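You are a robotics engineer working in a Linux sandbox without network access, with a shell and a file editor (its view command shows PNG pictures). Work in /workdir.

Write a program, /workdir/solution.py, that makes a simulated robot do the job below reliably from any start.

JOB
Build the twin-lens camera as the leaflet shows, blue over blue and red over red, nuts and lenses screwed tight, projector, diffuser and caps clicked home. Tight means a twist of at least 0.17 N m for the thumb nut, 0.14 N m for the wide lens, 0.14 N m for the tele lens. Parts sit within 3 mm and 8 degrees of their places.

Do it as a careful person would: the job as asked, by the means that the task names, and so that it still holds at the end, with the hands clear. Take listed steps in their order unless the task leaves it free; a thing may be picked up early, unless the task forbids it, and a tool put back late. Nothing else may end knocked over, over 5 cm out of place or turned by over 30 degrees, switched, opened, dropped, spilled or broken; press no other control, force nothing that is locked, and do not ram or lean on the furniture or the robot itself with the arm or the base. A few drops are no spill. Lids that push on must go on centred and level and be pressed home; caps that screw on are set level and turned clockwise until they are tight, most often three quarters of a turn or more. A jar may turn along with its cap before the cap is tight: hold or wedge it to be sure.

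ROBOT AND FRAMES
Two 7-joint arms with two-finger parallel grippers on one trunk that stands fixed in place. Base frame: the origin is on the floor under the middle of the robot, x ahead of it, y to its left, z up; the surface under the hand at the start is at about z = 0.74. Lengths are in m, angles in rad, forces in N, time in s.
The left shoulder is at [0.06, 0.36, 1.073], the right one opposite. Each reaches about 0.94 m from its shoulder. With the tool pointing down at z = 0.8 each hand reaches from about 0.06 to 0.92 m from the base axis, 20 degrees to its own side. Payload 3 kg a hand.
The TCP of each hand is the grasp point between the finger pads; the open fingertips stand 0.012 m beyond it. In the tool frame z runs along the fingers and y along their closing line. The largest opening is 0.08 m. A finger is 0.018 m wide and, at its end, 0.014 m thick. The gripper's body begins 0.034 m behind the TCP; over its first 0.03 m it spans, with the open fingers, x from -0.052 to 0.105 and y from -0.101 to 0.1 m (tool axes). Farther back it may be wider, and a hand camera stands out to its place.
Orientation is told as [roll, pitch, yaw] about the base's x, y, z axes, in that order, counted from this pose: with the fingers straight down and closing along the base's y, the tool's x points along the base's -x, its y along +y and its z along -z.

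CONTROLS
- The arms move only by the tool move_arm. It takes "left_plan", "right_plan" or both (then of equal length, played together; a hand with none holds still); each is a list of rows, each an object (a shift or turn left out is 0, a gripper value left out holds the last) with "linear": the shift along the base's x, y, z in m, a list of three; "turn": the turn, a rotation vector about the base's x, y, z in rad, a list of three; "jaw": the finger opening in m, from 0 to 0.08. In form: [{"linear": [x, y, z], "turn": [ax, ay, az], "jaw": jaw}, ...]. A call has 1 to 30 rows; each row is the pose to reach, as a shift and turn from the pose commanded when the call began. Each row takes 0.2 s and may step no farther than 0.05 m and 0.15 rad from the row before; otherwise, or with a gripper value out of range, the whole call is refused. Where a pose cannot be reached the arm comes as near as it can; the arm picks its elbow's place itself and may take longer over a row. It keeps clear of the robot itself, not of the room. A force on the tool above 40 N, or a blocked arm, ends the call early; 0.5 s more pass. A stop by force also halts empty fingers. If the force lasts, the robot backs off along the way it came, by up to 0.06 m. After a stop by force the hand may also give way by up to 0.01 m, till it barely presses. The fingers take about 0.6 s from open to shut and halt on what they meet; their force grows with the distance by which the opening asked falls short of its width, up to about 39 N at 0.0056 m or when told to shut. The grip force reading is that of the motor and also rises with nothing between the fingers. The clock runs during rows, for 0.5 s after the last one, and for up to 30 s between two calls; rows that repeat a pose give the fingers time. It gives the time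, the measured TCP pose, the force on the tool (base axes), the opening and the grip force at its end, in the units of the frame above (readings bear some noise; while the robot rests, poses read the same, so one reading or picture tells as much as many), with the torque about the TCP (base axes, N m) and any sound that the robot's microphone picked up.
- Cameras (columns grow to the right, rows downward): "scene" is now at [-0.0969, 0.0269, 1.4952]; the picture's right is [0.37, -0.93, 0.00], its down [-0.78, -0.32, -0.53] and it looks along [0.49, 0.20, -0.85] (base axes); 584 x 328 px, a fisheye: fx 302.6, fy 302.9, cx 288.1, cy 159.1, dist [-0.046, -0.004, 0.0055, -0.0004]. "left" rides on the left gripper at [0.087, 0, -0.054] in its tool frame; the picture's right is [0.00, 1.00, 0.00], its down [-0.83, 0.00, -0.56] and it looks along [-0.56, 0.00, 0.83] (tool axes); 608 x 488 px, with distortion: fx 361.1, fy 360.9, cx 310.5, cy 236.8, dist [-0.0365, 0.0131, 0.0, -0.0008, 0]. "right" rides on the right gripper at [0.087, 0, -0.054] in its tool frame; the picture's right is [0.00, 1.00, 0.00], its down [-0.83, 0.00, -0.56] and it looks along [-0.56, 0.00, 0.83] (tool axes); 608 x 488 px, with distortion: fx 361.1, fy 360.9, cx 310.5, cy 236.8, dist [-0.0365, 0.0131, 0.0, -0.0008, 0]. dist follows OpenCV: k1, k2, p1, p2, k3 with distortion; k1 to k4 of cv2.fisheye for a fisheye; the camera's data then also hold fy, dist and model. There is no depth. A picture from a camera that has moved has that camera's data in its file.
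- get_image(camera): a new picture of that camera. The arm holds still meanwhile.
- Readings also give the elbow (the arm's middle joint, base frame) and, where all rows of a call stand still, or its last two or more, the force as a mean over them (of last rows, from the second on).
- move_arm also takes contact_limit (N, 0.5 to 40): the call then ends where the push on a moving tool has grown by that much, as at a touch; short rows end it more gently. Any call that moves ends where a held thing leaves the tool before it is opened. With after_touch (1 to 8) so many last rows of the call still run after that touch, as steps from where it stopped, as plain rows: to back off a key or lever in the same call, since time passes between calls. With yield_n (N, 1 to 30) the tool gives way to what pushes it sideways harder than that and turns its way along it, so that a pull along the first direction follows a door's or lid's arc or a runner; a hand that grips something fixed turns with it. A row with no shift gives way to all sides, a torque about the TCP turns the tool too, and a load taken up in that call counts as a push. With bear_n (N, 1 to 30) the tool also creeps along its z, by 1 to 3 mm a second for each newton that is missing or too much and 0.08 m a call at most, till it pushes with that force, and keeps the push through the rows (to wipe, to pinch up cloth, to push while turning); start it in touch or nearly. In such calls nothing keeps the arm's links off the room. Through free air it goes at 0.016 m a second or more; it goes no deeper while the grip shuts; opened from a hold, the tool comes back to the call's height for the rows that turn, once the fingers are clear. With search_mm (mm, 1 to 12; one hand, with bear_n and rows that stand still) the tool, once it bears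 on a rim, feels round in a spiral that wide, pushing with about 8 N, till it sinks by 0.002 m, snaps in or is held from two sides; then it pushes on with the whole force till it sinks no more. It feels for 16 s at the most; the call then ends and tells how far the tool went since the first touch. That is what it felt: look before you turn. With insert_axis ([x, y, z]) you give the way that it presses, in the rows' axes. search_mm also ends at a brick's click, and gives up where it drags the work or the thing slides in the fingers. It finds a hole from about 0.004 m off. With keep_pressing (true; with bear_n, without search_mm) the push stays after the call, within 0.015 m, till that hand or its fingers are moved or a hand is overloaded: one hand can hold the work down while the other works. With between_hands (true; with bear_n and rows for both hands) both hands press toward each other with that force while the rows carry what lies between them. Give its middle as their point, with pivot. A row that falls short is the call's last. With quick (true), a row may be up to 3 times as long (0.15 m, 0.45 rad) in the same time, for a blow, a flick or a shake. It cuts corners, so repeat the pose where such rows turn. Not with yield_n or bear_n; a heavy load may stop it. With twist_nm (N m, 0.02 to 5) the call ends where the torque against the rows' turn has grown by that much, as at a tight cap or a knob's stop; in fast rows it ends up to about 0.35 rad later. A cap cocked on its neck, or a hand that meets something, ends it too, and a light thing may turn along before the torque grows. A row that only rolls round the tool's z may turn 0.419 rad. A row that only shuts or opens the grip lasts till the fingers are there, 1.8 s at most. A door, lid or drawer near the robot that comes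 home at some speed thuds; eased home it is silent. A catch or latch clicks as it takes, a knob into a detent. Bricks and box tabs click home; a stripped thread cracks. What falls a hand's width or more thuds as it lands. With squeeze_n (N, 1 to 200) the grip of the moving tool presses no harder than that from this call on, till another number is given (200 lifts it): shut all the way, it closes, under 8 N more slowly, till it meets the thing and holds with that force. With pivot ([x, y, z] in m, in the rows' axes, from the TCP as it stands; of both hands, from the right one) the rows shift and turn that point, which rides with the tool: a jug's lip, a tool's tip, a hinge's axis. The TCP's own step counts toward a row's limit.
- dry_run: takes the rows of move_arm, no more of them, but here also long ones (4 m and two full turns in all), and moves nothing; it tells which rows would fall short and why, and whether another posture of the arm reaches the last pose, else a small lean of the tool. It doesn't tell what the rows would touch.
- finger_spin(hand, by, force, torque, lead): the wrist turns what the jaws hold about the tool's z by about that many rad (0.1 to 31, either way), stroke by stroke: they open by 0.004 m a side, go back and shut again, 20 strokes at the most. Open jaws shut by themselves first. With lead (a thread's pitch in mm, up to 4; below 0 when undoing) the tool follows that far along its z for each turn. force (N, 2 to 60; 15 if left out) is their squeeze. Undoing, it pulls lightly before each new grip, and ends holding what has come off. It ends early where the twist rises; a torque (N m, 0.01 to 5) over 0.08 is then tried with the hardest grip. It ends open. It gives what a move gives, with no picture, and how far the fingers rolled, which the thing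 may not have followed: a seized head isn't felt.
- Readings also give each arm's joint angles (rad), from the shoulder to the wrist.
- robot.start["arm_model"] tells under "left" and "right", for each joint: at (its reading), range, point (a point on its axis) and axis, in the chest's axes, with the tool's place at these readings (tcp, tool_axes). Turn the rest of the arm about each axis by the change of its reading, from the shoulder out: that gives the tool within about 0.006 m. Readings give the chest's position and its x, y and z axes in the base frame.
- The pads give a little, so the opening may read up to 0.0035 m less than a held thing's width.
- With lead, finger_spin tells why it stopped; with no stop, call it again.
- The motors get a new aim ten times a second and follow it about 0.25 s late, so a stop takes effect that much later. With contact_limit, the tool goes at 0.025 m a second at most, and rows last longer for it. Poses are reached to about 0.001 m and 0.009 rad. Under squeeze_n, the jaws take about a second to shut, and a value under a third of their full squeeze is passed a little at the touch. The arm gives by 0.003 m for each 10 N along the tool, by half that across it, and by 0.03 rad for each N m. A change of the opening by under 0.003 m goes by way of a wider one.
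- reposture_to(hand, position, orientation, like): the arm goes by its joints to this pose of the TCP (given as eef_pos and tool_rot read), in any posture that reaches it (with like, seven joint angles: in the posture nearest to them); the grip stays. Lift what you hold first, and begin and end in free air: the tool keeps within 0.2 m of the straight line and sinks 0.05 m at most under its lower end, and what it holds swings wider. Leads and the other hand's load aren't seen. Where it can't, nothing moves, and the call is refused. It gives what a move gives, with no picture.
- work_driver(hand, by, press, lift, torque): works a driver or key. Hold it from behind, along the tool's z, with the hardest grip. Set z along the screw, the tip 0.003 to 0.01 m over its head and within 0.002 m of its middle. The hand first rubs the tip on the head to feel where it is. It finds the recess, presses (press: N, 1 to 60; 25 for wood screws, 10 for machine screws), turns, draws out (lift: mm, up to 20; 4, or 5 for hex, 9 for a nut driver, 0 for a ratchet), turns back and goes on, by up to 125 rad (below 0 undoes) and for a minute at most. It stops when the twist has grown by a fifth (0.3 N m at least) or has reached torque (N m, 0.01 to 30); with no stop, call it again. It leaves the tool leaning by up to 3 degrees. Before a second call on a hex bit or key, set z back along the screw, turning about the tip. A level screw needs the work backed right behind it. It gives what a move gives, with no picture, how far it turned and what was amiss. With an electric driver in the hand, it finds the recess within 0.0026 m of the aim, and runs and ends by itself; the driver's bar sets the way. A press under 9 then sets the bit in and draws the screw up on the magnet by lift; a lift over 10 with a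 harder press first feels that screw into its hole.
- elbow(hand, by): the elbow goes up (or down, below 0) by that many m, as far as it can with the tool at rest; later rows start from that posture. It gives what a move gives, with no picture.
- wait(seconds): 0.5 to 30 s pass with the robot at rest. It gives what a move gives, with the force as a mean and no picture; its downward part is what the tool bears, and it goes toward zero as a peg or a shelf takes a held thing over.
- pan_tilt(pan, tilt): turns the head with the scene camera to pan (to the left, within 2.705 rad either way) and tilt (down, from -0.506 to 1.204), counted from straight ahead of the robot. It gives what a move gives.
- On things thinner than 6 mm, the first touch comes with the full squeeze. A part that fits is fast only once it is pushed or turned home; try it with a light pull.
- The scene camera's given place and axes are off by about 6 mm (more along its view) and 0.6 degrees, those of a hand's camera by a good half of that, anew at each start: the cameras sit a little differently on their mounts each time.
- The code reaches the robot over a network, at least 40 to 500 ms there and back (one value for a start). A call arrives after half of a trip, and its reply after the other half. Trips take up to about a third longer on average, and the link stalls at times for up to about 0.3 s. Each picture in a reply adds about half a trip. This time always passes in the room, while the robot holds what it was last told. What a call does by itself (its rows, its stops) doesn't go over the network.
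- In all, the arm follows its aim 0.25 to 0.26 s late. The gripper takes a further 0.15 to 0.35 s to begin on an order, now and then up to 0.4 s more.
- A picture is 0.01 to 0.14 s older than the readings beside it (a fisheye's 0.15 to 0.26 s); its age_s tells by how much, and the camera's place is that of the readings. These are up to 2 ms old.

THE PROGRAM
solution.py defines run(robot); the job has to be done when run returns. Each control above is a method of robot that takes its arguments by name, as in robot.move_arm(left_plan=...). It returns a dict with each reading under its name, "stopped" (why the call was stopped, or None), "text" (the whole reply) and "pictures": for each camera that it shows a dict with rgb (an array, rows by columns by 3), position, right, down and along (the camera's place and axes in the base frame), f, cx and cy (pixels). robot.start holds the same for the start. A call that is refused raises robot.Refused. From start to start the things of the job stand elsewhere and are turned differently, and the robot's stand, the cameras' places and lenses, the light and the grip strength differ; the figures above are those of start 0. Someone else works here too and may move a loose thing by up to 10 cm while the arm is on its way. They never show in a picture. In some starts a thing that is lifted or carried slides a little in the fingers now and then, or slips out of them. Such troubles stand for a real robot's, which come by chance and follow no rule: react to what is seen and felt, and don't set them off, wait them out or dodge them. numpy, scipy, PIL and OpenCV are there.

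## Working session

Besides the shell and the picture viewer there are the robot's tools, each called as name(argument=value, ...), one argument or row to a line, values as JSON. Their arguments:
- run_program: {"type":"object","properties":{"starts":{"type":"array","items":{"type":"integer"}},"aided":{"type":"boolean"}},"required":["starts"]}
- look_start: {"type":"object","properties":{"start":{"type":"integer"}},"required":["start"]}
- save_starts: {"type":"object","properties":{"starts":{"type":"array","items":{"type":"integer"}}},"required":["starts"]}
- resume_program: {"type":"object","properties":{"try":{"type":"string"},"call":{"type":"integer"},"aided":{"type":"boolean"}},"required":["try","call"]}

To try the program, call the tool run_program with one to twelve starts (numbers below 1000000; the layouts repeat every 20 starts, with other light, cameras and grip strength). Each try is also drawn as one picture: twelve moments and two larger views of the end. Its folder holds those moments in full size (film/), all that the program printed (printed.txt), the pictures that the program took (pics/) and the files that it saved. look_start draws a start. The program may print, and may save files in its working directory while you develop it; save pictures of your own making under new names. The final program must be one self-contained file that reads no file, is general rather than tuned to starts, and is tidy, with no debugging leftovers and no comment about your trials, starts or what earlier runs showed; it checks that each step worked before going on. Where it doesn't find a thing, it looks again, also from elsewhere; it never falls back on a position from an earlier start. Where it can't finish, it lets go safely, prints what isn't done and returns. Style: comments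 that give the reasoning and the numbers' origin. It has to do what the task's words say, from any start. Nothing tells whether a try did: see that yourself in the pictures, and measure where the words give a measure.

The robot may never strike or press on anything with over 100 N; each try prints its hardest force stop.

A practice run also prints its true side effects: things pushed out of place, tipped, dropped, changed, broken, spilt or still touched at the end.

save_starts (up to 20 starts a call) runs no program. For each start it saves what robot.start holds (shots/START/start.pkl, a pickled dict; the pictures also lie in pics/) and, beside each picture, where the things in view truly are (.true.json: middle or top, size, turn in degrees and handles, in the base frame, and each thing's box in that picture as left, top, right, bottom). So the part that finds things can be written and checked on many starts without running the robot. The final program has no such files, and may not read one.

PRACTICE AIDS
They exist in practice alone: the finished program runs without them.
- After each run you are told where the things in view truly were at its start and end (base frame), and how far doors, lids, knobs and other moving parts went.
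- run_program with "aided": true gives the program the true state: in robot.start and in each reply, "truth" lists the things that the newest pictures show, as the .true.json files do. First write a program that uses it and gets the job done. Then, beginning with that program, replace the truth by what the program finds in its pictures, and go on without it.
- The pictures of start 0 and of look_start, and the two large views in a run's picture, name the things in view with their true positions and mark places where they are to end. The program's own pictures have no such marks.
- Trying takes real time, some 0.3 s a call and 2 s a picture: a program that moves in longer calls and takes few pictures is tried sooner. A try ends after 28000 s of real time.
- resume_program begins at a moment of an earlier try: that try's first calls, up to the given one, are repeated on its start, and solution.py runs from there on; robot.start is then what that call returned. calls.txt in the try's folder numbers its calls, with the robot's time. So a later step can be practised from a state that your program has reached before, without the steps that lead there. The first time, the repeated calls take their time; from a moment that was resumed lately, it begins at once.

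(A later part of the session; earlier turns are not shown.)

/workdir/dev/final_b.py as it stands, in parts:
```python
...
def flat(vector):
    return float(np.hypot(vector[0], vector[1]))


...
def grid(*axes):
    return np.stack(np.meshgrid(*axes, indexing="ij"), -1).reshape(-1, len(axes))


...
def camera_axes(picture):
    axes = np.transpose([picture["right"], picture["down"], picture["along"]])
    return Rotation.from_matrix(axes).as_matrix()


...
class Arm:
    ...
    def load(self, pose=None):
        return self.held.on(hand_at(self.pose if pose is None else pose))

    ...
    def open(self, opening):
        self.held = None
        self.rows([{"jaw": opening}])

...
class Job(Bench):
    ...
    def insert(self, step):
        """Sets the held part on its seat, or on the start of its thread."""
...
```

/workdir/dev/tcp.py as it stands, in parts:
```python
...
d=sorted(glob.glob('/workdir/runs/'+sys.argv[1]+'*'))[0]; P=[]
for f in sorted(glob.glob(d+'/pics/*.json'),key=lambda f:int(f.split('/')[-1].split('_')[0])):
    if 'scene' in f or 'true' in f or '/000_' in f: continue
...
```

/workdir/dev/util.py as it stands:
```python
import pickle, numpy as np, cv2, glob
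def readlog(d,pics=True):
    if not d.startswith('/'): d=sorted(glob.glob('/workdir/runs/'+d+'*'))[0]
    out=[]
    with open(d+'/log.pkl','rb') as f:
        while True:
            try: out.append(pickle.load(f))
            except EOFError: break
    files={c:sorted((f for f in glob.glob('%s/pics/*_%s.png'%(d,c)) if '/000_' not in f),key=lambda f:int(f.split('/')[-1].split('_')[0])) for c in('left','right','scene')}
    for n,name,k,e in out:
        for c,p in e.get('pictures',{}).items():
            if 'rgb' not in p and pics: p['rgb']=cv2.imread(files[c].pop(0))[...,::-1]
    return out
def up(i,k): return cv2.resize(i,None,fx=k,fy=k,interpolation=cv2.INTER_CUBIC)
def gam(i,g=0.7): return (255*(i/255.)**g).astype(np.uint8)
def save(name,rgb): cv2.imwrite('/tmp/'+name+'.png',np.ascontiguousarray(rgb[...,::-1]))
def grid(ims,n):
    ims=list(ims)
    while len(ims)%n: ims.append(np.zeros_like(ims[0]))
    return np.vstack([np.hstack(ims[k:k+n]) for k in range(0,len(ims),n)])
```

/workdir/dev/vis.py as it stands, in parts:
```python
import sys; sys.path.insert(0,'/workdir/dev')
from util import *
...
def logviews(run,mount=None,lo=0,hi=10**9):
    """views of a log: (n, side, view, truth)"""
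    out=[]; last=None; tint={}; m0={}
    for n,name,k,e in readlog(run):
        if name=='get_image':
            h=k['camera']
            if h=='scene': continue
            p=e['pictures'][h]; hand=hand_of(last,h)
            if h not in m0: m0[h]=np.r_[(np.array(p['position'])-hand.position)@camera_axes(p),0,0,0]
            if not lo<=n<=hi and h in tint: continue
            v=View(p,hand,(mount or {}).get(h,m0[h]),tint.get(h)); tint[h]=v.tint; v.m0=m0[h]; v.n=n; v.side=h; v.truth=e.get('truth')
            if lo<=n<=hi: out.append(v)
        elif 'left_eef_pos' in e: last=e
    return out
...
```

View /tmp/a.png

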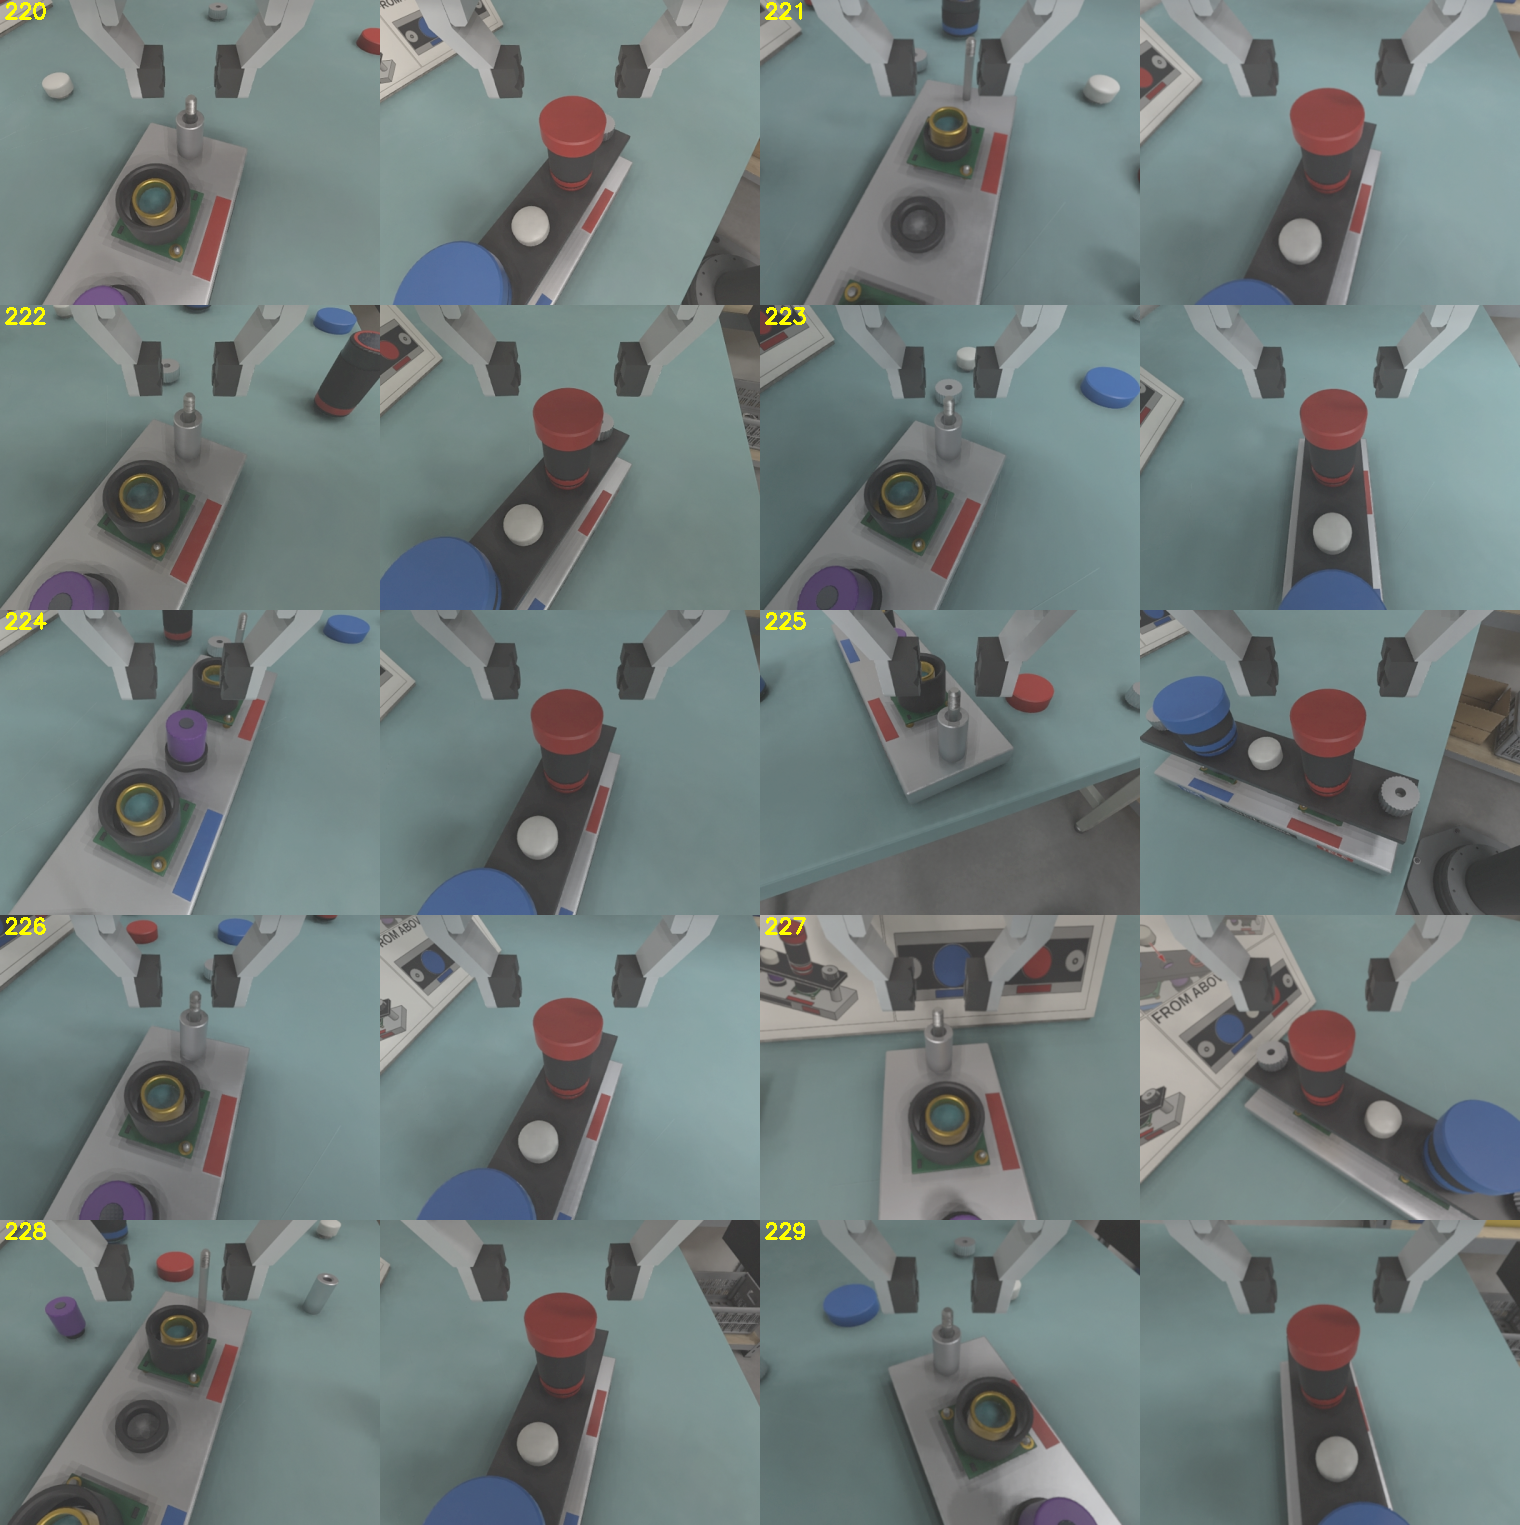

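```bash
cd /workdir/dev; cat > /tmp/g.py <<'E'
import sys; sys.path.insert(0,'/workdir/dev')
from vis import *
ims=[]
for s,base in ((221,(.567,.046)),(224,(.541,.233)),(228,(.538,.048))):
    d='/workdir/runs/054_start%d'%s; P=[]
    for f in sorted(glob.glob(d+'/pics/*.json'),key=lambda f:int(f.split('/')[-1].split('_')[0])):
        if 'scene' in f or 'true' in f or '/000_' in f: continue
        p=json.load(open(f)); p['file']=f[:-5]+'.png'; p['tcp']=np.array(p['position'])-camera_axes(p)@(-.001,-.042,-.095); P.append(p)
    near=[i for i,p in enumerate(P) if i>40 and flat(p['tcp'][:2]-base)<.125]
    print(s,[(i,round(flat(P[i]['tcp'][:2]-base)*1000),round(P[i]['tcp'][2]*1000)) for i in near])
    # the looks after letting go of the projector and the spacers, and the one with the plate held aside
    a=[i for i in near if abs(flat(P[i]['tcp'][:2]-base)-.098)<.014 and .815<P[i]['tcp'][2]<.825]
    for i in [max(j for j in near if j<a[0] and flat(P[j]['tcp'][:2]-base)<.02)]+a[:2]:
        ims.append(cv2.putText(np.ascontiguousarray(gam(cv2.resize(cv2.imread(P[i]['file'])[::-1,::-1,::-1],(380,305),interpolation=cv2.INTER_AREA),.7)),'%d %d'%(s,i),(4,18),0,.7,(255,255,0),2))
save('a',util.grid(ims,3))
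E
./py /tmp/g.py
```

```text
221 [(41, 94, 800), (42, 95, 770), (43, 93, 758), (44, 49, 797), (45, 50, 815), (49, 51, 799), (50, 51, 816), (51, 100, 809), (52, 100, 779), (53, 100, 760), (54, 50, 810), (55, 51, 817), (59, 49, 809), (60, 50, 817), (61, 120, 811), (62, 120, 783), (63, 120, 763), (64, 6, 794), (65, 5, 817), (69, 99, 833), (70, 97, 819), (71, 98, 973), (78, 100, 832), (79, 98, 819), (83, 56, 831), (84, 4, 813), (85, 3, 828), (89, 100, 824), (90, 101, 838), (94, 94, 823), (95, 94, 839), (99, 3, 818), (100, 2, 838), (104, 51, 832), (105, 51, 864), (112, 49, 850), (113, 49, 885), (120, 49, 850), (121, 49, 860), (125, 52, 871), (126, 53, 881)]
224 [(44, 57, 799), (45, 56, 815), (49, 43, 800), (50, 44, 814), (54, 57, 810), (55, 54, 817), (59, 44, 810), (60, 45, 817), (64, 6, 793), (65, 4, 816), (69, 103, 832), (70, 103, 820), (74, 94, 832), (75, 94, 818), (79, 56, 830), (80, 3, 812), (81, 2, 828), (88, 104, 823), (89, 103, 839), (93, 94, 823), (94, 94, 838), (101, 3, 818), (102, 3, 837), (109, 54, 832), (110, 53, 866), (114, 48, 850), (115, 47, 885), (119, 51, 851), (120, 48, 861), (127, 52, 872), (128, 51, 880)]
228 [(44, 50, 798), (45, 51, 815), (49, 53, 799), (50, 52, 814), (54, 53, 809), (55, 51, 816), (59, 52, 808), (60, 51, 817), (61, 119, 812), (62, 120, 782), (63, 120, 762), (64, 10, 791), (65, 10, 816), (69, 97, 831), (70, 97, 819), (85, 101, 833), (86, 101, 819), (90, 51, 831), (91, 9, 815), (92, 8, 828), (96, 97, 824), (97, 97, 838), (104, 99, 823), (105, 96, 839), (112, 7, 817), (113, 4, 838), (120, 51, 833), (121, 53, 866), (125, 47, 851), (126, 44, 884), (133, 54, 850), (134, 52, 862), (138, 49, 872), (139, 48, 881)]
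```

View /tmp/a.png

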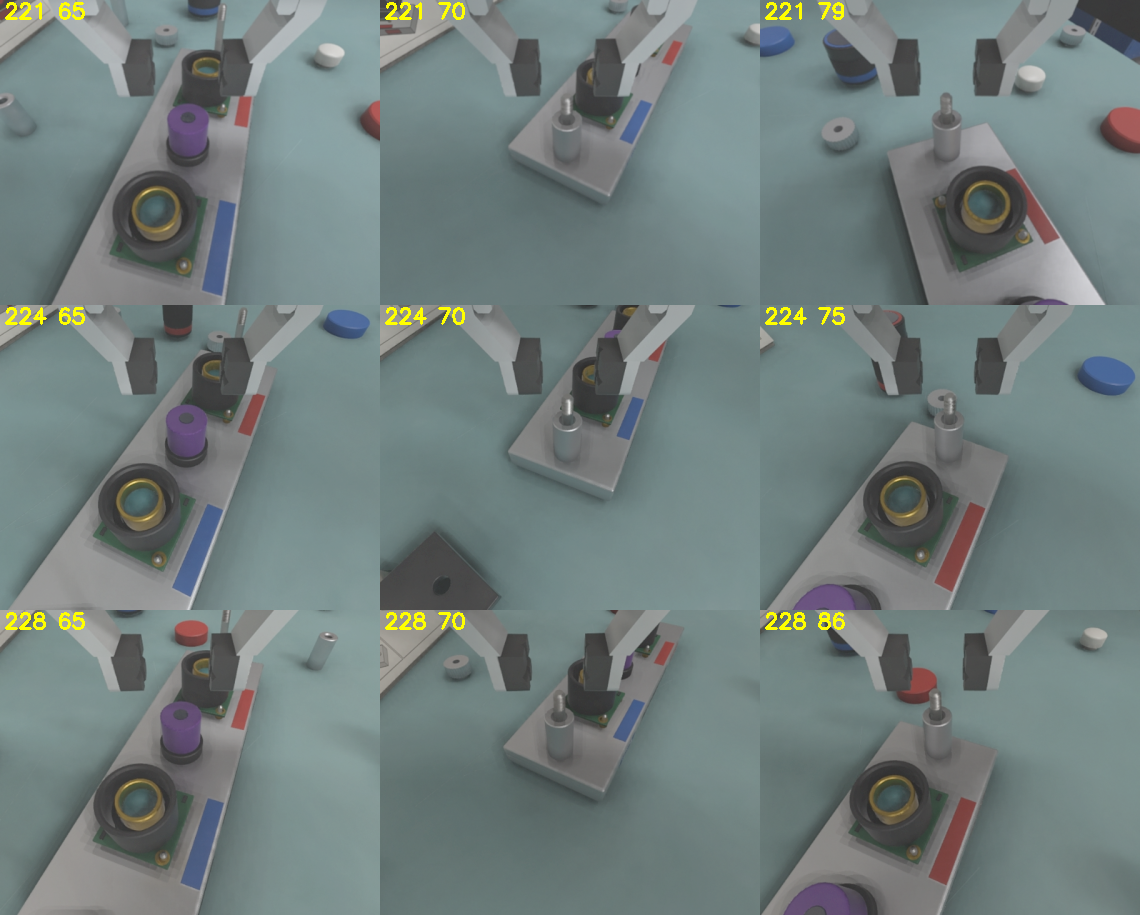

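```bash
cd /workdir; cmp solution.py dev/final_b.py && echo same
```

```text
same
```

run_program(
  starts=[230,231,232,233,234,235,236,237,238,239],
)

```text
start 230: the program ran to its end; ended at 1357 s after 928 calls; force stops 0; side effects: none; picture: runs/055_start230/film.png
truly, at the start (base frame, m): camera base middle [0.665, 0.17, 0.771], turned -90.0 degrees; sensor board middle [0.769, 0.268, 0.747], turned 89.0 degrees; filter cell middle [0.756, 0.168, 0.747], turned -123.0 degrees; light baffle middle [0.55, 0.167, 0.751], turned 67.0 degrees; spacer middle [0.81, 0.199, 0.755], turned 54.0 degrees; sensor board middle [0.506, 0.529, 0.747], turned -60.0 degrees; filter cell middle [0.569, 0.295, 0.747], turned 3.0 degrees; light baffle middle [0.792, 0.507, 0.751], turned 50.0 degrees; spacer middle [0.671, -0.011, 0.755], turned -55.0 degrees; front plate middle [0.679, 0.425, 0.759], turned -76.0 degrees; thumb nut middle [0.771, -0.06, 0.747], turned -39.0 degrees; thumb nut middle [0.77, 0.089, 0.747], turned 127.0 degrees; dot projector middle [0.599, 0.021, 0.753], turned 8.0 degrees; diffuser middle [0.794, -0.192, 0.749], turned 24.0 degrees; wide lens middle [0.535, -0.129, 0.76], turned 95.0 degrees; lens cap middle [0.483, 0.173, 0.746], turned -8.0 degrees
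truly, at the end (base frame, m): camera base middle [0.658, 0.171, 0.771], turned -95.0 degrees; spacer middle [0.648, 0.074, 0.773], turned -67.0 degrees; front plate middle [0.658, 0.171, 0.793], turned -95.0 degrees; thumb nut middle [0.648, 0.074, 0.801], turned 51.0 degrees; diffuser middle [0.658, 0.171, 0.798], turned 64.0 degrees; wide lens middle [0.663, 0.221, 0.814], turned -92.0 degrees; lens cap middle [0.663, 0.221, 0.831], turned 1.0 degrees; tele lens middle [0.653, 0.122, 0.824], turned -34.0 degrees; lens cap middle [0.653, 0.122, 0.851], turned -48.0 degrees; plate rest middle [0.68, 0.425, 0.747], turned -76.0 degrees
The camera is built.

start 231: the program ran to its end; ended at 1598 s after 927 calls; force stops 0; side effects: none; picture: runs/055_start231/film.png
truly, at the start (base frame, m): camera base middle [0.457, 0.176, 0.771], turned 80.0 degrees; sensor board middle [0.359, 0.385, 0.747], turned -41.0 degrees; light baffle middle [0.444, 0.441, 0.751], turned 16.0 degrees; spacer middle [0.57, 0.195, 0.755], turned -10.0 degrees; sensor board middle [0.349, 0.154, 0.747], turned -73.0 degrees; light baffle middle [0.359, 0.312, 0.751], turned -159.0 degrees; spacer middle [0.595, 0.02, 0.755], turned 144.0 degrees; front plate middle [0.562, 0.433, 0.759], turned -87.0 degrees; thumb nut middle [0.553, 0.096, 0.747], turned -123.0 degrees; thumb nut middle [0.553, -0.188, 0.747], turned 111.0 degrees; dot projector middle [0.339, -0.277, 0.753], turned 170.0 degrees; diffuser middle [0.709, -0.242, 0.749], turned 167.0 degrees; wide lens middle [0.325, 0.016, 0.76], turned -58.0 degrees; lens cap middle [0.432, -0.03, 0.746], turned -101.0 degrees; tele lens middle [0.461, -0.178, 0.77], turned 30.0 degrees; lens cap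 middle [0.521, -0.059, 0.746], turned 59.0 degrees
truly, at the end (base frame, m): camera base middle [0.453, 0.173, 0.771], turned 79.0 degrees; front plate middle [0.453, 0.172, 0.793], turned 79.0 degrees; thumb nut middle [0.434, 0.076, 0.801], turned 67.0 degrees; thumb nut middle [0.472, 0.269, 0.801], turned -157.0 degrees; diffuser middle [0.453, 0.172, 0.798], turned -142.0 degrees; wide lens middle [0.444, 0.123, 0.814], turned 107.0 degrees; lens cap middle [0.444, 0.123, 0.831], turned -126.0 degrees; tele lens middle [0.463, 0.221, 0.824], turned -158.0 degrees; lens cap middle [0.463, 0.221, 0.851], turned 79.0 degrees; plate rest middle [0.562, 0.433, 0.747], turned -87.0 degrees; leaflet middle [0.774, 0.217, 0.873], turned -91.0 degrees; highlighter middle [0.885, -0.34, 0.749], turned -65.0 degrees
The camera is built.

start 232: the program ran to its end; ended at 1851 s after 1030 calls; force stops 0; side effects: none; picture: runs/055_start232/film.png
truly, at the start (base frame, m): camera base middle [0.41, 0.07, 0.771], turned -103.0 degrees; sensor board middle [0.646, 0.105, 0.747], turned 158.0 degrees; filter cell middle [0.583, 0.183, 0.747], turned -171.0 degrees; light baffle middle [0.664, 0.353, 0.751], turned -158.0 degrees; spacer middle [0.565, 0.057, 0.755], turned -22.0 degrees; sensor board middle [0.47, 0.265, 0.747], turned -120.0 degrees; light baffle middle [0.474, 0.456, 0.751], turned 137.0 degrees; front plate middle [0.579, 0.351, 0.759], turned -81.0 degrees; thumb nut middle [0.479, -0.316, 0.747], turned -66.0 degrees; thumb nut middle [0.391, -0.383, 0.747], turned 71.0 degrees; dot projector middle [0.68, -0.302, 0.753], turned 99.0 degrees; diffuser middle [0.642, 0.014, 0.749], turned -176.0 degrees; wide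 lens middle [0.568, -0.162, 0.76], turned -99.0 degrees; lens cap middle [0.481, -0.195, 0.746], turned -25.0 degrees; tele lens middle [0.613, -0.273, 0.77], turned -85.0 degrees; lens cap middle [0.526, -0.02, 0.746], turned -115.0 degrees
truly, at the end (base frame, m): camera base middle [0.407, 0.07, 0.771], turned -104.0 degrees; sensor board middle [0.394, 0.021, 0.769], turned 76.0 degrees; light baffle middle [0.418, 0.118, 0.775], turned 138.0 degrees; spacer middle [0.431, 0.164, 0.773], turned -26.0 degrees; sensor board middle [0.419, 0.118, 0.769], turned -104.0 degrees; light baffle middle [0.394, 0.021, 0.775], turned 80.0 degrees; spacer middle [0.382, -0.026, 0.773], turned 111.0 degrees; front plate middle [0.406, 0.069, 0.793], turned -105.0 degrees; thumb nut middle [0.431, 0.165, 0.801], turned 107.0 degrees; thumb nut middle [0.382, -0.025, 0.801], turned 149.0 degrees; diffuser middle [0.406, 0.069, 0.798], turned 169.0 degrees; wide lens middle [0.419, 0.117, 0.814], turned 55.0 degrees; lens cap middle [0.419, 0.117, 0.831], turned -6.0 degrees; tele lens middle [0.393, 0.021, 0.824], turned -52.0 degrees; lens cap middle [0.393, 0.021, 0.851], turned -35.0 degrees; plate rest middle [0.58, 0.351, 0.747], turned -81.0 degrees
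tele: the tele left the fingers
tele: the tele left the fingers
tele: the tele left the fingers
The camera is built.

start 233: the program ran to its end; ended at 778 s after 532 calls; force stops 0; side effects: none; picture: runs/055_start233/film.png
truly, at the start (base frame, m): camera base middle [0.476, 0.178, 0.771], turned -89.0 degrees; sensor board middle [0.319, 0.337, 0.747], turned 104.0 degrees; light baffle middle [0.392, 0.245, 0.751], turned 67.0 degrees; spacer middle [0.637, 0.054, 0.755], turned -108.0 degrees; sensor board middle [0.587, 0.23, 0.747], turned -70.0 degrees; light baffle middle [0.43, 0.592, 0.751], turned -50.0 degrees; spacer middle [0.604, -0.218, 0.755], turned 133.0 degrees; front plate middle [0.586, 0.464, 0.759], turned -76.0 degrees; thumb nut middle [0.535, -0.006, 0.747], turned 129.0 degrees; thumb nut middle [0.281, -0.03, 0.747], turned -160.0 degrees; dot projector middle [0.421, -0.141, 0.753], turned -82.0 degrees; diffuser middle [0.477, -0.254, 0.749], turned -161.0 degrees; wide lens middle [0.307, 0.212, 0.76], turned 3.0 degrees; lens cap middle [0.342, 0.123, 0.746], turned 52.0 degrees; tele lens middle [0.544, -0.293, 0.77], turned -121.0 degrees; lens cap middle [0.525, -0.067, 0.746], turned -74.0 degrees
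truly, at the end (base frame, m): camera base middle [0.476, 0.179, 0.771], turned -89.0 degrees; light baffle middle [0.475, 0.23, 0.775], turned 14.0 degrees; sensor board middle [0.475, 0.229, 0.769], turned -89.0 degrees; filter cell middle [0.475, 0.229, 0.778], turned 57.0 degrees; front plate middle [0.476, 0.179, 0.793], turned -90.0 degrees; thumb nut middle [0.475, 0.277, 0.801], turned -91.0 degrees; thumb nut middle [0.281, -0.03, 0.747], turned -160.0 degrees; dot projector middle [0.476, 0.179, 0.773], turned -54.0 degrees; diffuser middle [0.477, -0.254, 0.749], turned -161.0 degrees; wide lens middle [0.307, 0.212, 0.76], turned 3.0 degrees; lens cap middle [0.342, 0.123, 0.746], turned 52.0 degrees; tele lens middle [0.544, -0.293, 0.77], turned -121.0 degrees; lens cap middle [0.525, -0.067, 0.746], turned -74.0 degrees; plate rest middle [0.586, 0.464, 0.747], turned -76.0 degrees; leaflet middle [0.784, 0.16, 0.873], turned -95.0 degrees; highlighter middle [0.835, -0.29, 0.749], turned -65.0 degrees
nut: there is no room to take the nut
nut: there is no room to take the nut
nut: there is no room to take the nut
nut: there is no room to take the nut
nut: there is no room to take the nut
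nut: there is no room to take the nut
Stopped: there is no room to take the nut. Not done: nut, diffuser, wide, tele, blue cap, red cap.

start 234: the program ran to its end; ended at 1421 s after 825 calls; force stops 0; side effects: none; picture: runs/055_start234/film.png
truly, at the start (base frame, m): camera base middle [0.5, 0.179, 0.771], turned -172.0 degrees; sensor board middle [0.414, 0.597, 0.747], turned -153.0 degrees; filter cell middle [0.467, 0.272, 0.747], turned 166.0 degrees; light baffle middle [0.418, 0.343, 0.751], turned 150.0 degrees; spacer middle [0.7, 0.172, 0.755], turned 61.0 degrees; sensor board middle [0.702, 0.26, 0.747], turned -143.0 degrees; filter cell middle [0.559, 0.31, 0.747], turned 40.0 degrees; light baffle middle [0.611, 0.276, 0.751], turned 85.0 degrees; spacer middle [0.447, 0.023, 0.755], turned -22.0 degrees; front plate middle [0.566, 0.515, 0.759], turned -66.0 degrees; thumb nut middle [0.613, -0.003, 0.747], turned -35.0 degrees; thumb nut middle [0.554, -0.157, 0.747], turned -53.0 degrees; dot projector middle [0.405, -0.156, 0.753], turned 77.0 degrees; diffuser middle [0.402, -0.007, 0.749], turned 28.0 degrees; wide lens middle [0.536, -0.065, 0.76], turned 144.0 degrees; lens cap middle [0.667, -0.207, 0.746], turned 139.0 degrees
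truly, at the end (base frame, m): camera base middle [0.496, 0.181, 0.771], turned -173.0 degrees; sensor board middle [0.446, 0.174, 0.769], turned -173.0 degrees; light baffle middle [0.447, 0.174, 0.775], turned 43.0 degrees; spacer middle [0.593, 0.192, 0.773], turned 34.0 degrees; sensor board middle [0.546, 0.186, 0.769], turned -173.0 degrees; light baffle middle [0.545, 0.186, 0.775], turned -178.0 degrees; front plate middle [0.496, 0.181, 0.793], turned -173.0 degrees; thumb nut middle [0.593, 0.193, 0.801], turned 154.0 degrees; thumb nut middle [0.399, 0.169, 0.801], turned 78.0 degrees; dot projector middle [0.496, 0.181, 0.773], turned 157.0 degrees; diffuser middle [0.496, 0.181, 0.798], turned 72.0 degrees; wide lens middle [0.546, 0.187, 0.814], turned -50.0 degrees; lens cap middle [0.546, 0.187, 0.831], turned -171.0 degrees; tele lens middle [0.447, 0.175, 0.824], turned 67.0 degrees; lens cap middle [0.447, 0.175, 0.851], turned -133.0 degrees; plate rest middle [0.566, 0.515, 0.747], turned -66.0 degrees
The camera is built.

start 235: the program ran to its end; ended at 1593 s after 988 calls; force stops 1, the hardest at 40 N; side effects: none; picture: runs/055_start235/film.png
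truly, at the start (base frame, m): camera base middle [0.515, 0.12, 0.771], turned -90.0 degrees; sensor board middle [0.423, 0.341, 0.747], turned -106.0 degrees; filter cell middle [0.471, 0.403, 0.747], turned -131.0 degrees; light baffle middle [0.369, 0.432, 0.751], turned -93.0 degrees; spacer middle [0.447, -0.131, 0.755], turned 25.0 degrees; sensor board middle [0.339, 0.339, 0.747], turned -7.0 degrees; filter cell middle [0.611, 0.267, 0.747], turned 110.0 degrees; light baffle middle [0.391, 0.249, 0.751], turned -117.0 degrees; spacer middle [0.491, -0.295, 0.755], turned 78.0 degrees; front plate middle [0.595, 0.414, 0.759], turned -119.0 degrees; thumb nut middle [0.519, -0.137, 0.747], turned -122.0 degrees; thumb nut middle [0.66, -0.084, 0.747], turned 145.0 degrees; dot projector middle [0.343, -0.174, 0.753], turned 129.0 degrees; diffuser middle [0.714, -0.232, 0.749], turned 150.0 degrees; wide lens middle [0.5, -0.08, 0.76], turned 5.0 degrees; lens cap middle [0.438, 0.146, 0.746], turned -85.0 degrees
truly, at the end (base frame, m): camera base middle [0.506, 0.121, 0.771], turned -90.0 degrees; spacer middle [0.506, 0.024, 0.773], turned 78.0 degrees; front plate middle [0.506, 0.12, 0.793], turned -91.0 degrees; thumb nut middle [0.506, 0.023, 0.801], turned -20.0 degrees; thumb nut middle [0.506, 0.219, 0.801], turned -140.0 degrees; diffuser middle [0.506, 0.12, 0.798], turned 103.0 degrees; wide lens middle [0.506, 0.17, 0.814], turned 144.0 degrees; lens cap middle [0.506, 0.17, 0.831], turned -130.0 degrees; tele lens middle [0.505, 0.07, 0.824], turned -153.0 degrees; lens cap middle [0.505, 0.07, 0.851], turned 20.0 degrees; plate rest middle [0.594, 0.414, 0.747], turned -119.0 degrees; highlighter middle [0.885, -0.34, 0.749], turned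 -65.0 degrees
nut: the nut left the fingers
The camera is built.

start 236: the program ran to its end; ended at 1972 s after 1111 calls; force stops 0; side effects: none; picture: runs/055_start236/film.png
truly, at the start (base frame, m): camera base middle [0.584, 0.017, 0.771], turned 28.0 degrees; sensor board middle [0.537, 0.494, 0.747], turned 121.0 degrees; filter cell middle [0.474, 0.23, 0.747], turned -6.0 degrees; light baffle middle [0.409, 0.223, 0.751], turned 80.0 degrees; spacer middle [0.724, -0.14, 0.755], turned 145.0 degrees; sensor board middle [0.417, 0.331, 0.747], turned -23.0 degrees; filter cell middle [0.609, 0.143, 0.747], turned 84.0 degrees; light baffle middle [0.421, 0.068, 0.751], turned -22.0 degrees; spacer middle [0.595, -0.371, 0.755], turned 144.0 degrees; front plate middle [0.586, 0.31, 0.759], turned -75.0 degrees; thumb nut middle [0.514, -0.114, 0.747], turned 96.0 degrees; thumb nut middle [0.643, -0.223, 0.747], turned 158.0 degrees; dot projector middle [0.447, -0.207, 0.753], turned 162.0 degrees; diffuser middle [0.58, -0.269, 0.749], turned 69.0 degrees; wide lens middle [0.585, -0.153, 0.76], turned -142.0 degrees; lens cap middle [0.375, -0.241, 0.746], turned 2.0 degrees
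truly, at the end (base frame, m): camera base middle [0.568, 0.016, 0.771], turned 24.0 degrees; sensor board middle [0.614, 0.036, 0.769], turned 24.0 degrees; light baffle middle [0.614, 0.036, 0.775], turned 14.0 degrees; spacer middle [0.478, -0.023, 0.773], turned 156.0 degrees; sensor board middle [0.523, -0.004, 0.769], turned -156.0 degrees; light baffle middle [0.524, -0.004, 0.775], turned -79.0 degrees; spacer middle [0.658, 0.055, 0.773], turned 149.0 degrees; front plate middle [0.568, 0.017, 0.793], turned 23.0 degrees; thumb nut middle [0.478, -0.023, 0.801], turned 1.0 degrees; thumb nut middle [0.658, 0.055, 0.801], turned -73.0 degrees; dot projector middle [0.568, 0.016, 0.773], turned 97.0 degrees; diffuser middle [0.568, 0.017, 0.798], turned 21.0 degrees; wide lens middle [0.523, -0.003, 0.814], turned 4.0 degrees; lens cap middle [0.523, -0.003, 0.831], turned -114.0 degrees; tele lens middle [0.614, 0.037, 0.824], turned -137.0 degrees; lens cap middle [0.614, 0.037, 0.851], turned 114.0 degrees
The camera is built.

start 237: the program ran to its end; ended at 1559 s after 866 calls; force stops 0; side effects: none; picture: runs/055_start237/film.png
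truly, at the start (base frame, m): camera base middle [0.516, 0.207, 0.771], turned -96.0 degrees; sensor board middle [0.356, 0.518, 0.747], turned 54.0 degrees; filter cell middle [0.551, 0.362, 0.747], turned 7.0 degrees; light baffle middle [0.512, 0.42, 0.751], turned -5.0 degrees; sensor board middle [0.505, 0.629, 0.747], turned -123.0 degrees; filter cell middle [0.604, 0.129, 0.747], turned -53.0 degrees; light baffle middle [0.676, 0.271, 0.751], turned -21.0 degrees; spacer middle [0.494, 0.354, 0.755], turned 145.0 degrees; front plate middle [0.656, 0.512, 0.759], turned -89.0 degrees; thumb nut middle [0.39, 0.098, 0.747], turned 34.0 degrees; thumb nut middle [0.653, 0.135, 0.747], turned -144.0 degrees; dot projector middle [0.422, 0.183, 0.753], turned 102.0 degrees; wide lens middle [0.511, -0.184, 0.76], turned 27.0 degrees; lens cap middle [0.389, 0.306, 0.746], turned 150.0 degrees; tele lens middle [0.496, -0.101, 0.77], turned 106.0 degrees; lens cap middle [0.61, -0.044, 0.746], turned 61.0 degrees
truly, at the end (base frame, m): camera base middle [0.511, 0.205, 0.771], turned -98.0 degrees; sensor board middle [0.519, 0.254, 0.769], turned -98.0 degrees; spacer middle [0.497, 0.109, 0.773], turned 68.0 degrees; sensor board middle [0.504, 0.157, 0.769], turned 82.0 degrees; front plate middle [0.511, 0.205, 0.793], turned -99.0 degrees; thumb nut middle [0.497, 0.108, 0.801], turned -168.0 degrees; diffuser middle [0.511, 0.205, 0.798], turned -5.0 degrees; wide lens middle [0.519, 0.254, 0.814], turned -146.0 degrees; lens cap middle [0.519, 0.254, 0.83], turned 145.0 degrees; tele lens middle [0.504, 0.155, 0.824], turned 81.0 degrees; lens cap middle [0.504, 0.155, 0.851], turned 79.0 degrees; plate rest middle [0.655, 0.512, 0.747], turned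 -89.0 degrees; leaflet middle [0.834, 0.183, 0.873], turned -95.0 degrees
The camera is built.

start 238: the program ran to its end; ended at 1222 s after 878 calls; force stops 0; side effects: none; picture: runs/055_start238/film.png
truly, at the start (base frame, m): camera base middle [0.539, 0.202, 0.771], turned -94.0 degrees; sensor board middle [0.384, 0.341, 0.747], turned 41.0 degrees; filter cell middle [0.443, 0.286, 0.747], turned 167.0 degrees; light baffle middle [0.483, 0.415, 0.751], turned 138.0 degrees; spacer middle [0.581, 0.029, 0.755], turned 154.0 degrees; sensor board middle [0.367, 0.145, 0.747], turned 134.0 degrees; filter cell middle [0.648, 0.296, 0.747], turned -17.0 degrees; light baffle middle [0.409, 0.478, 0.751], turned -75.0 degrees; spacer middle [0.702, 0.176, 0.755], turned -136.0 degrees; front plate middle [0.596, 0.532, 0.759], turned -115.0 degrees; thumb nut middle [0.441, 0.116, 0.747], turned -1.0 degrees; thumb nut middle [0.607, -0.043, 0.747], turned -27.0 degrees; dot projector middle [0.494, -0.119, 0.753], turned -67.0 degrees; diffuser middle [0.458, 0.232, 0.749], turned -66.0 degrees; wide lens middle [0.661, 0.122, 0.76], turned -178.0 degrees; lens cap middle [0.336, 0.054, 0.746], turned 124.0 degrees
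truly, at the end (base frame, m): camera base middle [0.536, 0.197, 0.771], turned -96.0 degrees; spacer middle [0.526, 0.1, 0.773], turned 122.0 degrees; front plate middle [0.537, 0.197, 0.793], turned -96.0 degrees; thumb nut middle [0.525, 0.1, 0.801], turned 84.0 degrees; diffuser middle [0.537, 0.197, 0.798], turned -109.0 degrees; wide lens middle [0.542, 0.246, 0.814], turned -71.0 degrees; lens cap middle [0.542, 0.246, 0.831], turned 155.0 degrees; tele lens middle [0.531, 0.147, 0.824], turned 169.0 degrees; lens cap middle [0.531, 0.147, 0.851], turned 120.0 degrees; leaflet middle [0.831, 0.299, 0.873], turned -89.0 degrees; plate rest middle [0.596, 0.532, 0.747], turned -115.0 degrees
The camera is built.

start 239: the program ran to its end; ended at 1244 s after 869 calls; force stops 0; side effects: none; picture: runs/055_start239/film.png
truly, at the start (base frame, m): camera base middle [0.668, 0.202, 0.771], turned -174.0 degrees; sensor board middle [0.492, 0.341, 0.747], turned 61.0 degrees; filter cell middle [0.582, 0.298, 0.747], turned -174.0 degrees; light baffle middle [0.527, 0.604, 0.751], turned -120.0 degrees; spacer middle [0.627, -0.159, 0.755], turned -126.0 degrees; sensor board middle [0.586, 0.096, 0.747], turned 114.0 degrees; light baffle middle [0.571, 0.428, 0.751], turned 118.0 degrees; spacer middle [0.629, 0.003, 0.755], turned -166.0 degrees; front plate middle [0.704, 0.385, 0.759], turned -96.0 degrees; thumb nut middle [0.735, -0.104, 0.747], turned 171.0 degrees; thumb nut middle [0.545, -0.144, 0.747], turned -39.0 degrees; dot projector middle [0.617, 0.04, 0.753], turned 92.0 degrees; diffuser middle [0.683, 0.07, 0.749], turned 42.0 degrees; wide lens middle [0.45, 0.19, 0.76], turned 163.0 degrees; lens cap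 middle [0.486, -0.175, 0.746], turned 85.0 degrees; tele lens middle [0.793, -0.153, 0.77], turned 109.0 degrees
truly, at the end (base frame, m): camera base middle [0.637, 0.192, 0.771], turned -178.0 degrees; sensor board middle [0.587, 0.191, 0.769], turned -178.0 degrees; light baffle middle [0.588, 0.192, 0.775], turned -93.0 degrees; spacer middle [0.539, 0.19, 0.773], turned -63.0 degrees; sensor board middle [0.686, 0.193, 0.769], turned -178.0 degrees; light baffle middle [0.686, 0.194, 0.775], turned 169.0 degrees; front plate middle [0.637, 0.192, 0.793], turned -179.0 degrees; thumb nut middle [0.735, 0.195, 0.801], turned 3.0 degrees; thumb nut middle [0.539, 0.19, 0.801], turned 118.0 degrees; dot projector middle [0.637, 0.192, 0.773], turned 150.0 degrees; diffuser middle [0.637, 0.192, 0.798], turned -111.0 degrees; wide lens middle [0.687, 0.193, 0.814], turned -67.0 degrees; lens cap middle [0.687, 0.193, 0.831], turned 128.0 degrees; tele lens middle [0.587, 0.192, 0.824], turned -86.0 degrees; lens cap middle [0.587, 0.192, 0.851], turned 135.0 degrees; plate rest middle [0.705, 0.385, 0.747], turned -96.0 degrees
The camera is built.
```

```bash
cd /workdir; sed -n '/^class Ground/,$p' src/p3_find.py; cat dev/tcp.py; sed -n '/^class Ground/,/^# ----/p' dev/final_a.py | head -70; ls runs/055_start233/pics | wc -l; sed -n 1,4p runs/055_start233/calls.txt | cut -c1-200
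```

```text
class Ground:
    """A plan of the table in cells of 4 mm, made from the survey's views."""

    CELL = 4 * MM

    def __init__(self, level, views):
        xs, ys = np.arange(0.1, 1.05, self.CELL), np.arange(-0.75, 0.95, self.CELL)
        self.cells = grid(xs, ys, [level]).reshape(len(xs), -1, 3)
        self.bare, self.seen = np.zeros((2, len(xs), len(ys)), bool)
        for view in views:
            pixels = np.rint(view.project(self.cells)).astype(int)
            inside = view.inside(pixels) & ((self.cells - view.position) @ view.axes[:, 2] > 0)
            bare = cv2.medianBlur(view.masks[TABLE].astype(np.uint8), 3) > 0
            self.seen |= inside
            self.bare[inside] |= bare[pixels[inside][:, 1], pixels[inside][:, 0]]
        self.chart()

    def chart(self):
        """Works out where the leaflet stands, and how far each cell is from it or the edge."""
        # Specks of teal are not the table; gaps in it of up to 100 mm are where things stand.
        table = cv2.morphologyEx(self.bare.astype(np.uint8), cv2.MORPH_OPEN, np.ones((7, 7)))
        table = cv2.morphologyEx(table, cv2.MORPH_CLOSE, np.ones((25, 25)))
        # The leaflet as points to keep away from, and as a screen that hides things.
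        self.leaflet, self.screens, edge = np.zeros((0, 3)), [], self.leaflet_edge()
        if edge:
            (middle, heading), (width, height, lean) = edge, LEAFLET
            side, up = grid(np.linspace(-width / 2, width / 2, 43), np.linspace(0, height, 40)).T
            face = np.c_[up * np.tan(lean), side, up]
            # No hand can come down into the space under it, so its sides are walled up.
            walls = [face[abs(side) == width / 2] * (1, 1, k / 10) for k in range(10)]
            self.leaflet = middle + np.vstack([face, *walls]) @ rz(heading).T
            sheet = box((5, width / 2 / MM + 5), 0, height / np.cos(lean) / MM + 5, ANY)
            self.screens = [Thing("leaflet", middle, rz(heading) @ spin((0, lean, 0)), [sheet])]
            depth, side, _ = np.moveaxis((self.cells - middle) @ rz(heading), 2, 0)
            table[(depth > 0) & (abs(side) < width / 2 + self.CELL)] = 0
        self.inland = cv2.distanceTransform(table, cv2.DIST_L2, 5) * self.CELL

    def holds(self, places):
        """Whether places are on the table, at least 6 mm from its edge and from the leaflet."""
        at = np.rint((places - self.cells[0, 0])[:, :2] / self.CELL).astype(int) + 1
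        at = np.clip(at, 0, np.add(self.inland.shape, 1))
        return np.pad(self.inland, 1)[tuple(at.T)] > 6 * MM

    def around(self, point, radius):
        cells = self.cells[self.inland > 0]
        return cells[np.hypot(*(cells - point)[:, :2].T) < radius]

    def leaflet_edge(self):
        """The middle and heading of the leaflet's lower edge, or None.

        That edge is 420 mm long, with bare table before it and beside it but none behind.
        """
        sign = np.where(self.bare, 1.0, -1.0) * self.seen
        steps = np.arange(-66, 67) * self.CELL
        offsets, best = grid(steps, steps, [0]), (0.7, None)
        for heading in np.radians(np.arange(-46, 47, 2)):
            depth, side, _ = abs(offsets @ rz(heading)).T
            behind = (offsets @ rz(heading))[:, 0] > 0
            zones = ((1, ~behind & (depth < 0.012) & (side < 0.21)),
                     (-1, behind & (depth < 0.012) & (side < 0.21)),
                     (-1, behind & (depth < 0.06) & (side < 0.21)),
                     (1, (depth < 0.016) & (side > 0.21) & (side < 0.24)))
            kernel = sum(want * zone / zone.sum() for want, zone in zones) / len(zones)
            score = cv2.filter2D(sign, -1, kernel.reshape(len(steps), -1),
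                                 borderType=cv2.BORDER_CONSTANT)
            if score.max() > best[0]:
                best = score.max(), (self.cells.reshape(-1, 3)[score.argmax()], heading)
        return best[1]
"""tcp.py RUN [lo hi]: where the hand was at each picture; with lo hi, a sheet"""
from vis import *
d=sorted(glob.glob('/workdir/runs/'+sys.argv[1]+'*'))[0]; P=[]
for f in sorted(glob.glob(d+'/pics/*.json'),key=lambda f:int(f.split('/')[-1].split('_')[0])):
    if 'scene' in f or 'true' in f or '/000_' in f: continue
    p=json.load(open(f)); n=int(f.split('/')[-1].split('_')[0]); A=camera_axes(p)
    P.append((n,f[:-5]+'.png',(np.array(p['position'])-A@(-.001,-.042,-.095))*1000,np.degrees(np.arctan2(-A[0,0],A[1,0]))))
lo,hi=(int(a) for a in sys.argv[2:4]); P=[p for p in P if lo<=p[0]<=hi]
if len(sys.argv)>4:
    P=P[::int(sys.argv[4])]
    save('a',util.grid([cv2.putText(np.ascontiguousarray(gam(cv2.resize(cv2.imread(f)[::-1,::-1,::-1][:330,100:500],(260,214),interpolation=cv2.INTER_AREA),.75)),str(n),(4,14),0,.5,(255,255,0)) for n,f,_,_ in P],6))
else: print(' '.join('%d%s(%.0f,%.0f,%.0f)'%(n,f.split('_')[-1][0],*t) for n,f,t,y in P))
class Ground:
    """A plan of the table in cells of 4 mm, made from the survey's views."""

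    CELL = 4 * MM

    def __init__(self, level, views):
        xs, ys = np.arange(0.1, 1.05, self.CELL), np.arange(-0.75, 0.95, self.CELL)
        self.cells = grid(xs, ys, [level]).reshape(len(xs), -1, 3)
        self.bare, self.seen = np.zeros((2, len(xs), len(ys)), bool)
        for view in views:
            pixels = np.rint(view.project(self.cells)).astype(int)
            inside = view.inside(pixels) & ((self.cells - view.position) @ view.axes[:, 2] > 0)
            bare = cv2.medianBlur(view.masks[TABLE].astype(np.uint8), 3) > 0
            self.seen |= inside
            self.bare[inside] |= bare[pixels[inside][:, 1], pixels[inside][:, 0]]
        # Specks of teal are not the table; gaps in it of up to 100 mm are where things stand.
        table = cv2.morphologyEx(self.bare.astype(np.uint8), cv2.MORPH_OPEN, np.ones((7, 7)))
        table = cv2.morphologyEx(table, cv2.MORPH_CLOSE, np.ones((25, 25)))
        self.leaflet, edge = np.zeros((0, 3)), self.leaflet_edge()
        if edge:
            (middle, heading), (width, height, lean) = edge, LEAFLET
            _, side, up = grid([0], np.linspace(-width / 2, width / 2, 43),
                               np.linspace(0, height, 40)).T
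            self.leaflet = middle + np.c_[up * np.tan(lean), side, up] @ rz(heading).T
            depth, side, _ = np.moveaxis((self.cells - middle) @ rz(heading), 2, 0)
            table[(depth > 0) & (abs(side) < width / 2 + depth + 0.01)] = 0
        self.inland = cv2.distanceTransform(table, cv2.DIST_L2, 5) * self.CELL

    def holds(self, places):
        """Whether places are on the table, at least 6 mm from its edge and from the leaflet."""
        at = np.rint((places - self.cells[0, 0])[:, :2] / self.CELL).astype(int) + 1
        at = np.clip(at, 0, np.add(self.inland.shape, 1))
        return np.pad(self.inland, 1)[tuple(at.T)] > 6 * MM

    def around(self, point, radius):
        cells = self.cells[self.inland > 0]
        return cells[np.hypot(*(cells - point)[:, :2].T) < radius]

    def leaflet_edge(self):
        """The middle and heading of the leaflet's lower edge, or None.

        That edge is 420 mm long, with bare table before it and beside it but none behind.
        """
        sign = np.where(self.bare, 1.0, -1.0) * self.seen
        steps = np.arange(-66, 67) * self.CELL
        offsets, best = grid(steps, steps, [0]), (0.7, None)
        for heading in np.radians(np.arange(-46, 47, 2)):
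            depth, side, _ = abs(offsets @ rz(heading)).T
            behind = (offsets @ rz(heading))[:, 0] > 0
            zones = ((1, ~behind & (depth < 0.012) & (side < 0.21)),
                     (-1, behind & (depth < 0.012) & (side < 0.21)),
                     (-1, behind & (depth < 0.06) & (side < 0.21)),
                     (1, (depth < 0.016) & (side > 0.21) & (side < 0.24)))
            kernel = sum(want * zone / zone.sum() for want, zone in zones) / len(zones)
            score = cv2.filter2D(sign, -1, kernel.reshape(len(steps), -1),
                                 borderType=cv2.BORDER_CONSTANT)
            if score.max() > best[0]:
                best = score.max(), (self.cells.reshape(-1, 3)[score.argmax()], heading)
        return best[1]


# ---------------------------------------------------------------- finding what has fallen
192
1 3.7 s move_arm
2 5.2 s move_arm
3 6.3 s wait
4 6.3 s get_image
```

```bash
cd /workdir; ls; cmp solution.py dev/final_b.py && echo same; wc -l solution.py src/*; cat runs/055_start233/printed.txt | head -60
```

```text
build.sh
dev
pics
runs
shots
solution.py
src
start0
same
  2040 solution.py
    41 src/p0_head.py
   217 src/p1_models.py
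   315 src/p2_vision.py
   197 src/p3_find.py
   165 src/p3b_fallen.py
   206 src/p4_arm.py
   411 src/p5_bench.py
   517 src/p6_job.py
  4109 total
nut: there is no room to take the nut
nut: there is no room to take the nut
nut: there is no room to take the nut
nut: there is no room to take the nut
nut: there is no room to take the nut
nut: there is no room to take the nut
Stopped: there is no room to take the nut. Not done: nut, diffuser, wide, tele, blue cap, red cap.
```

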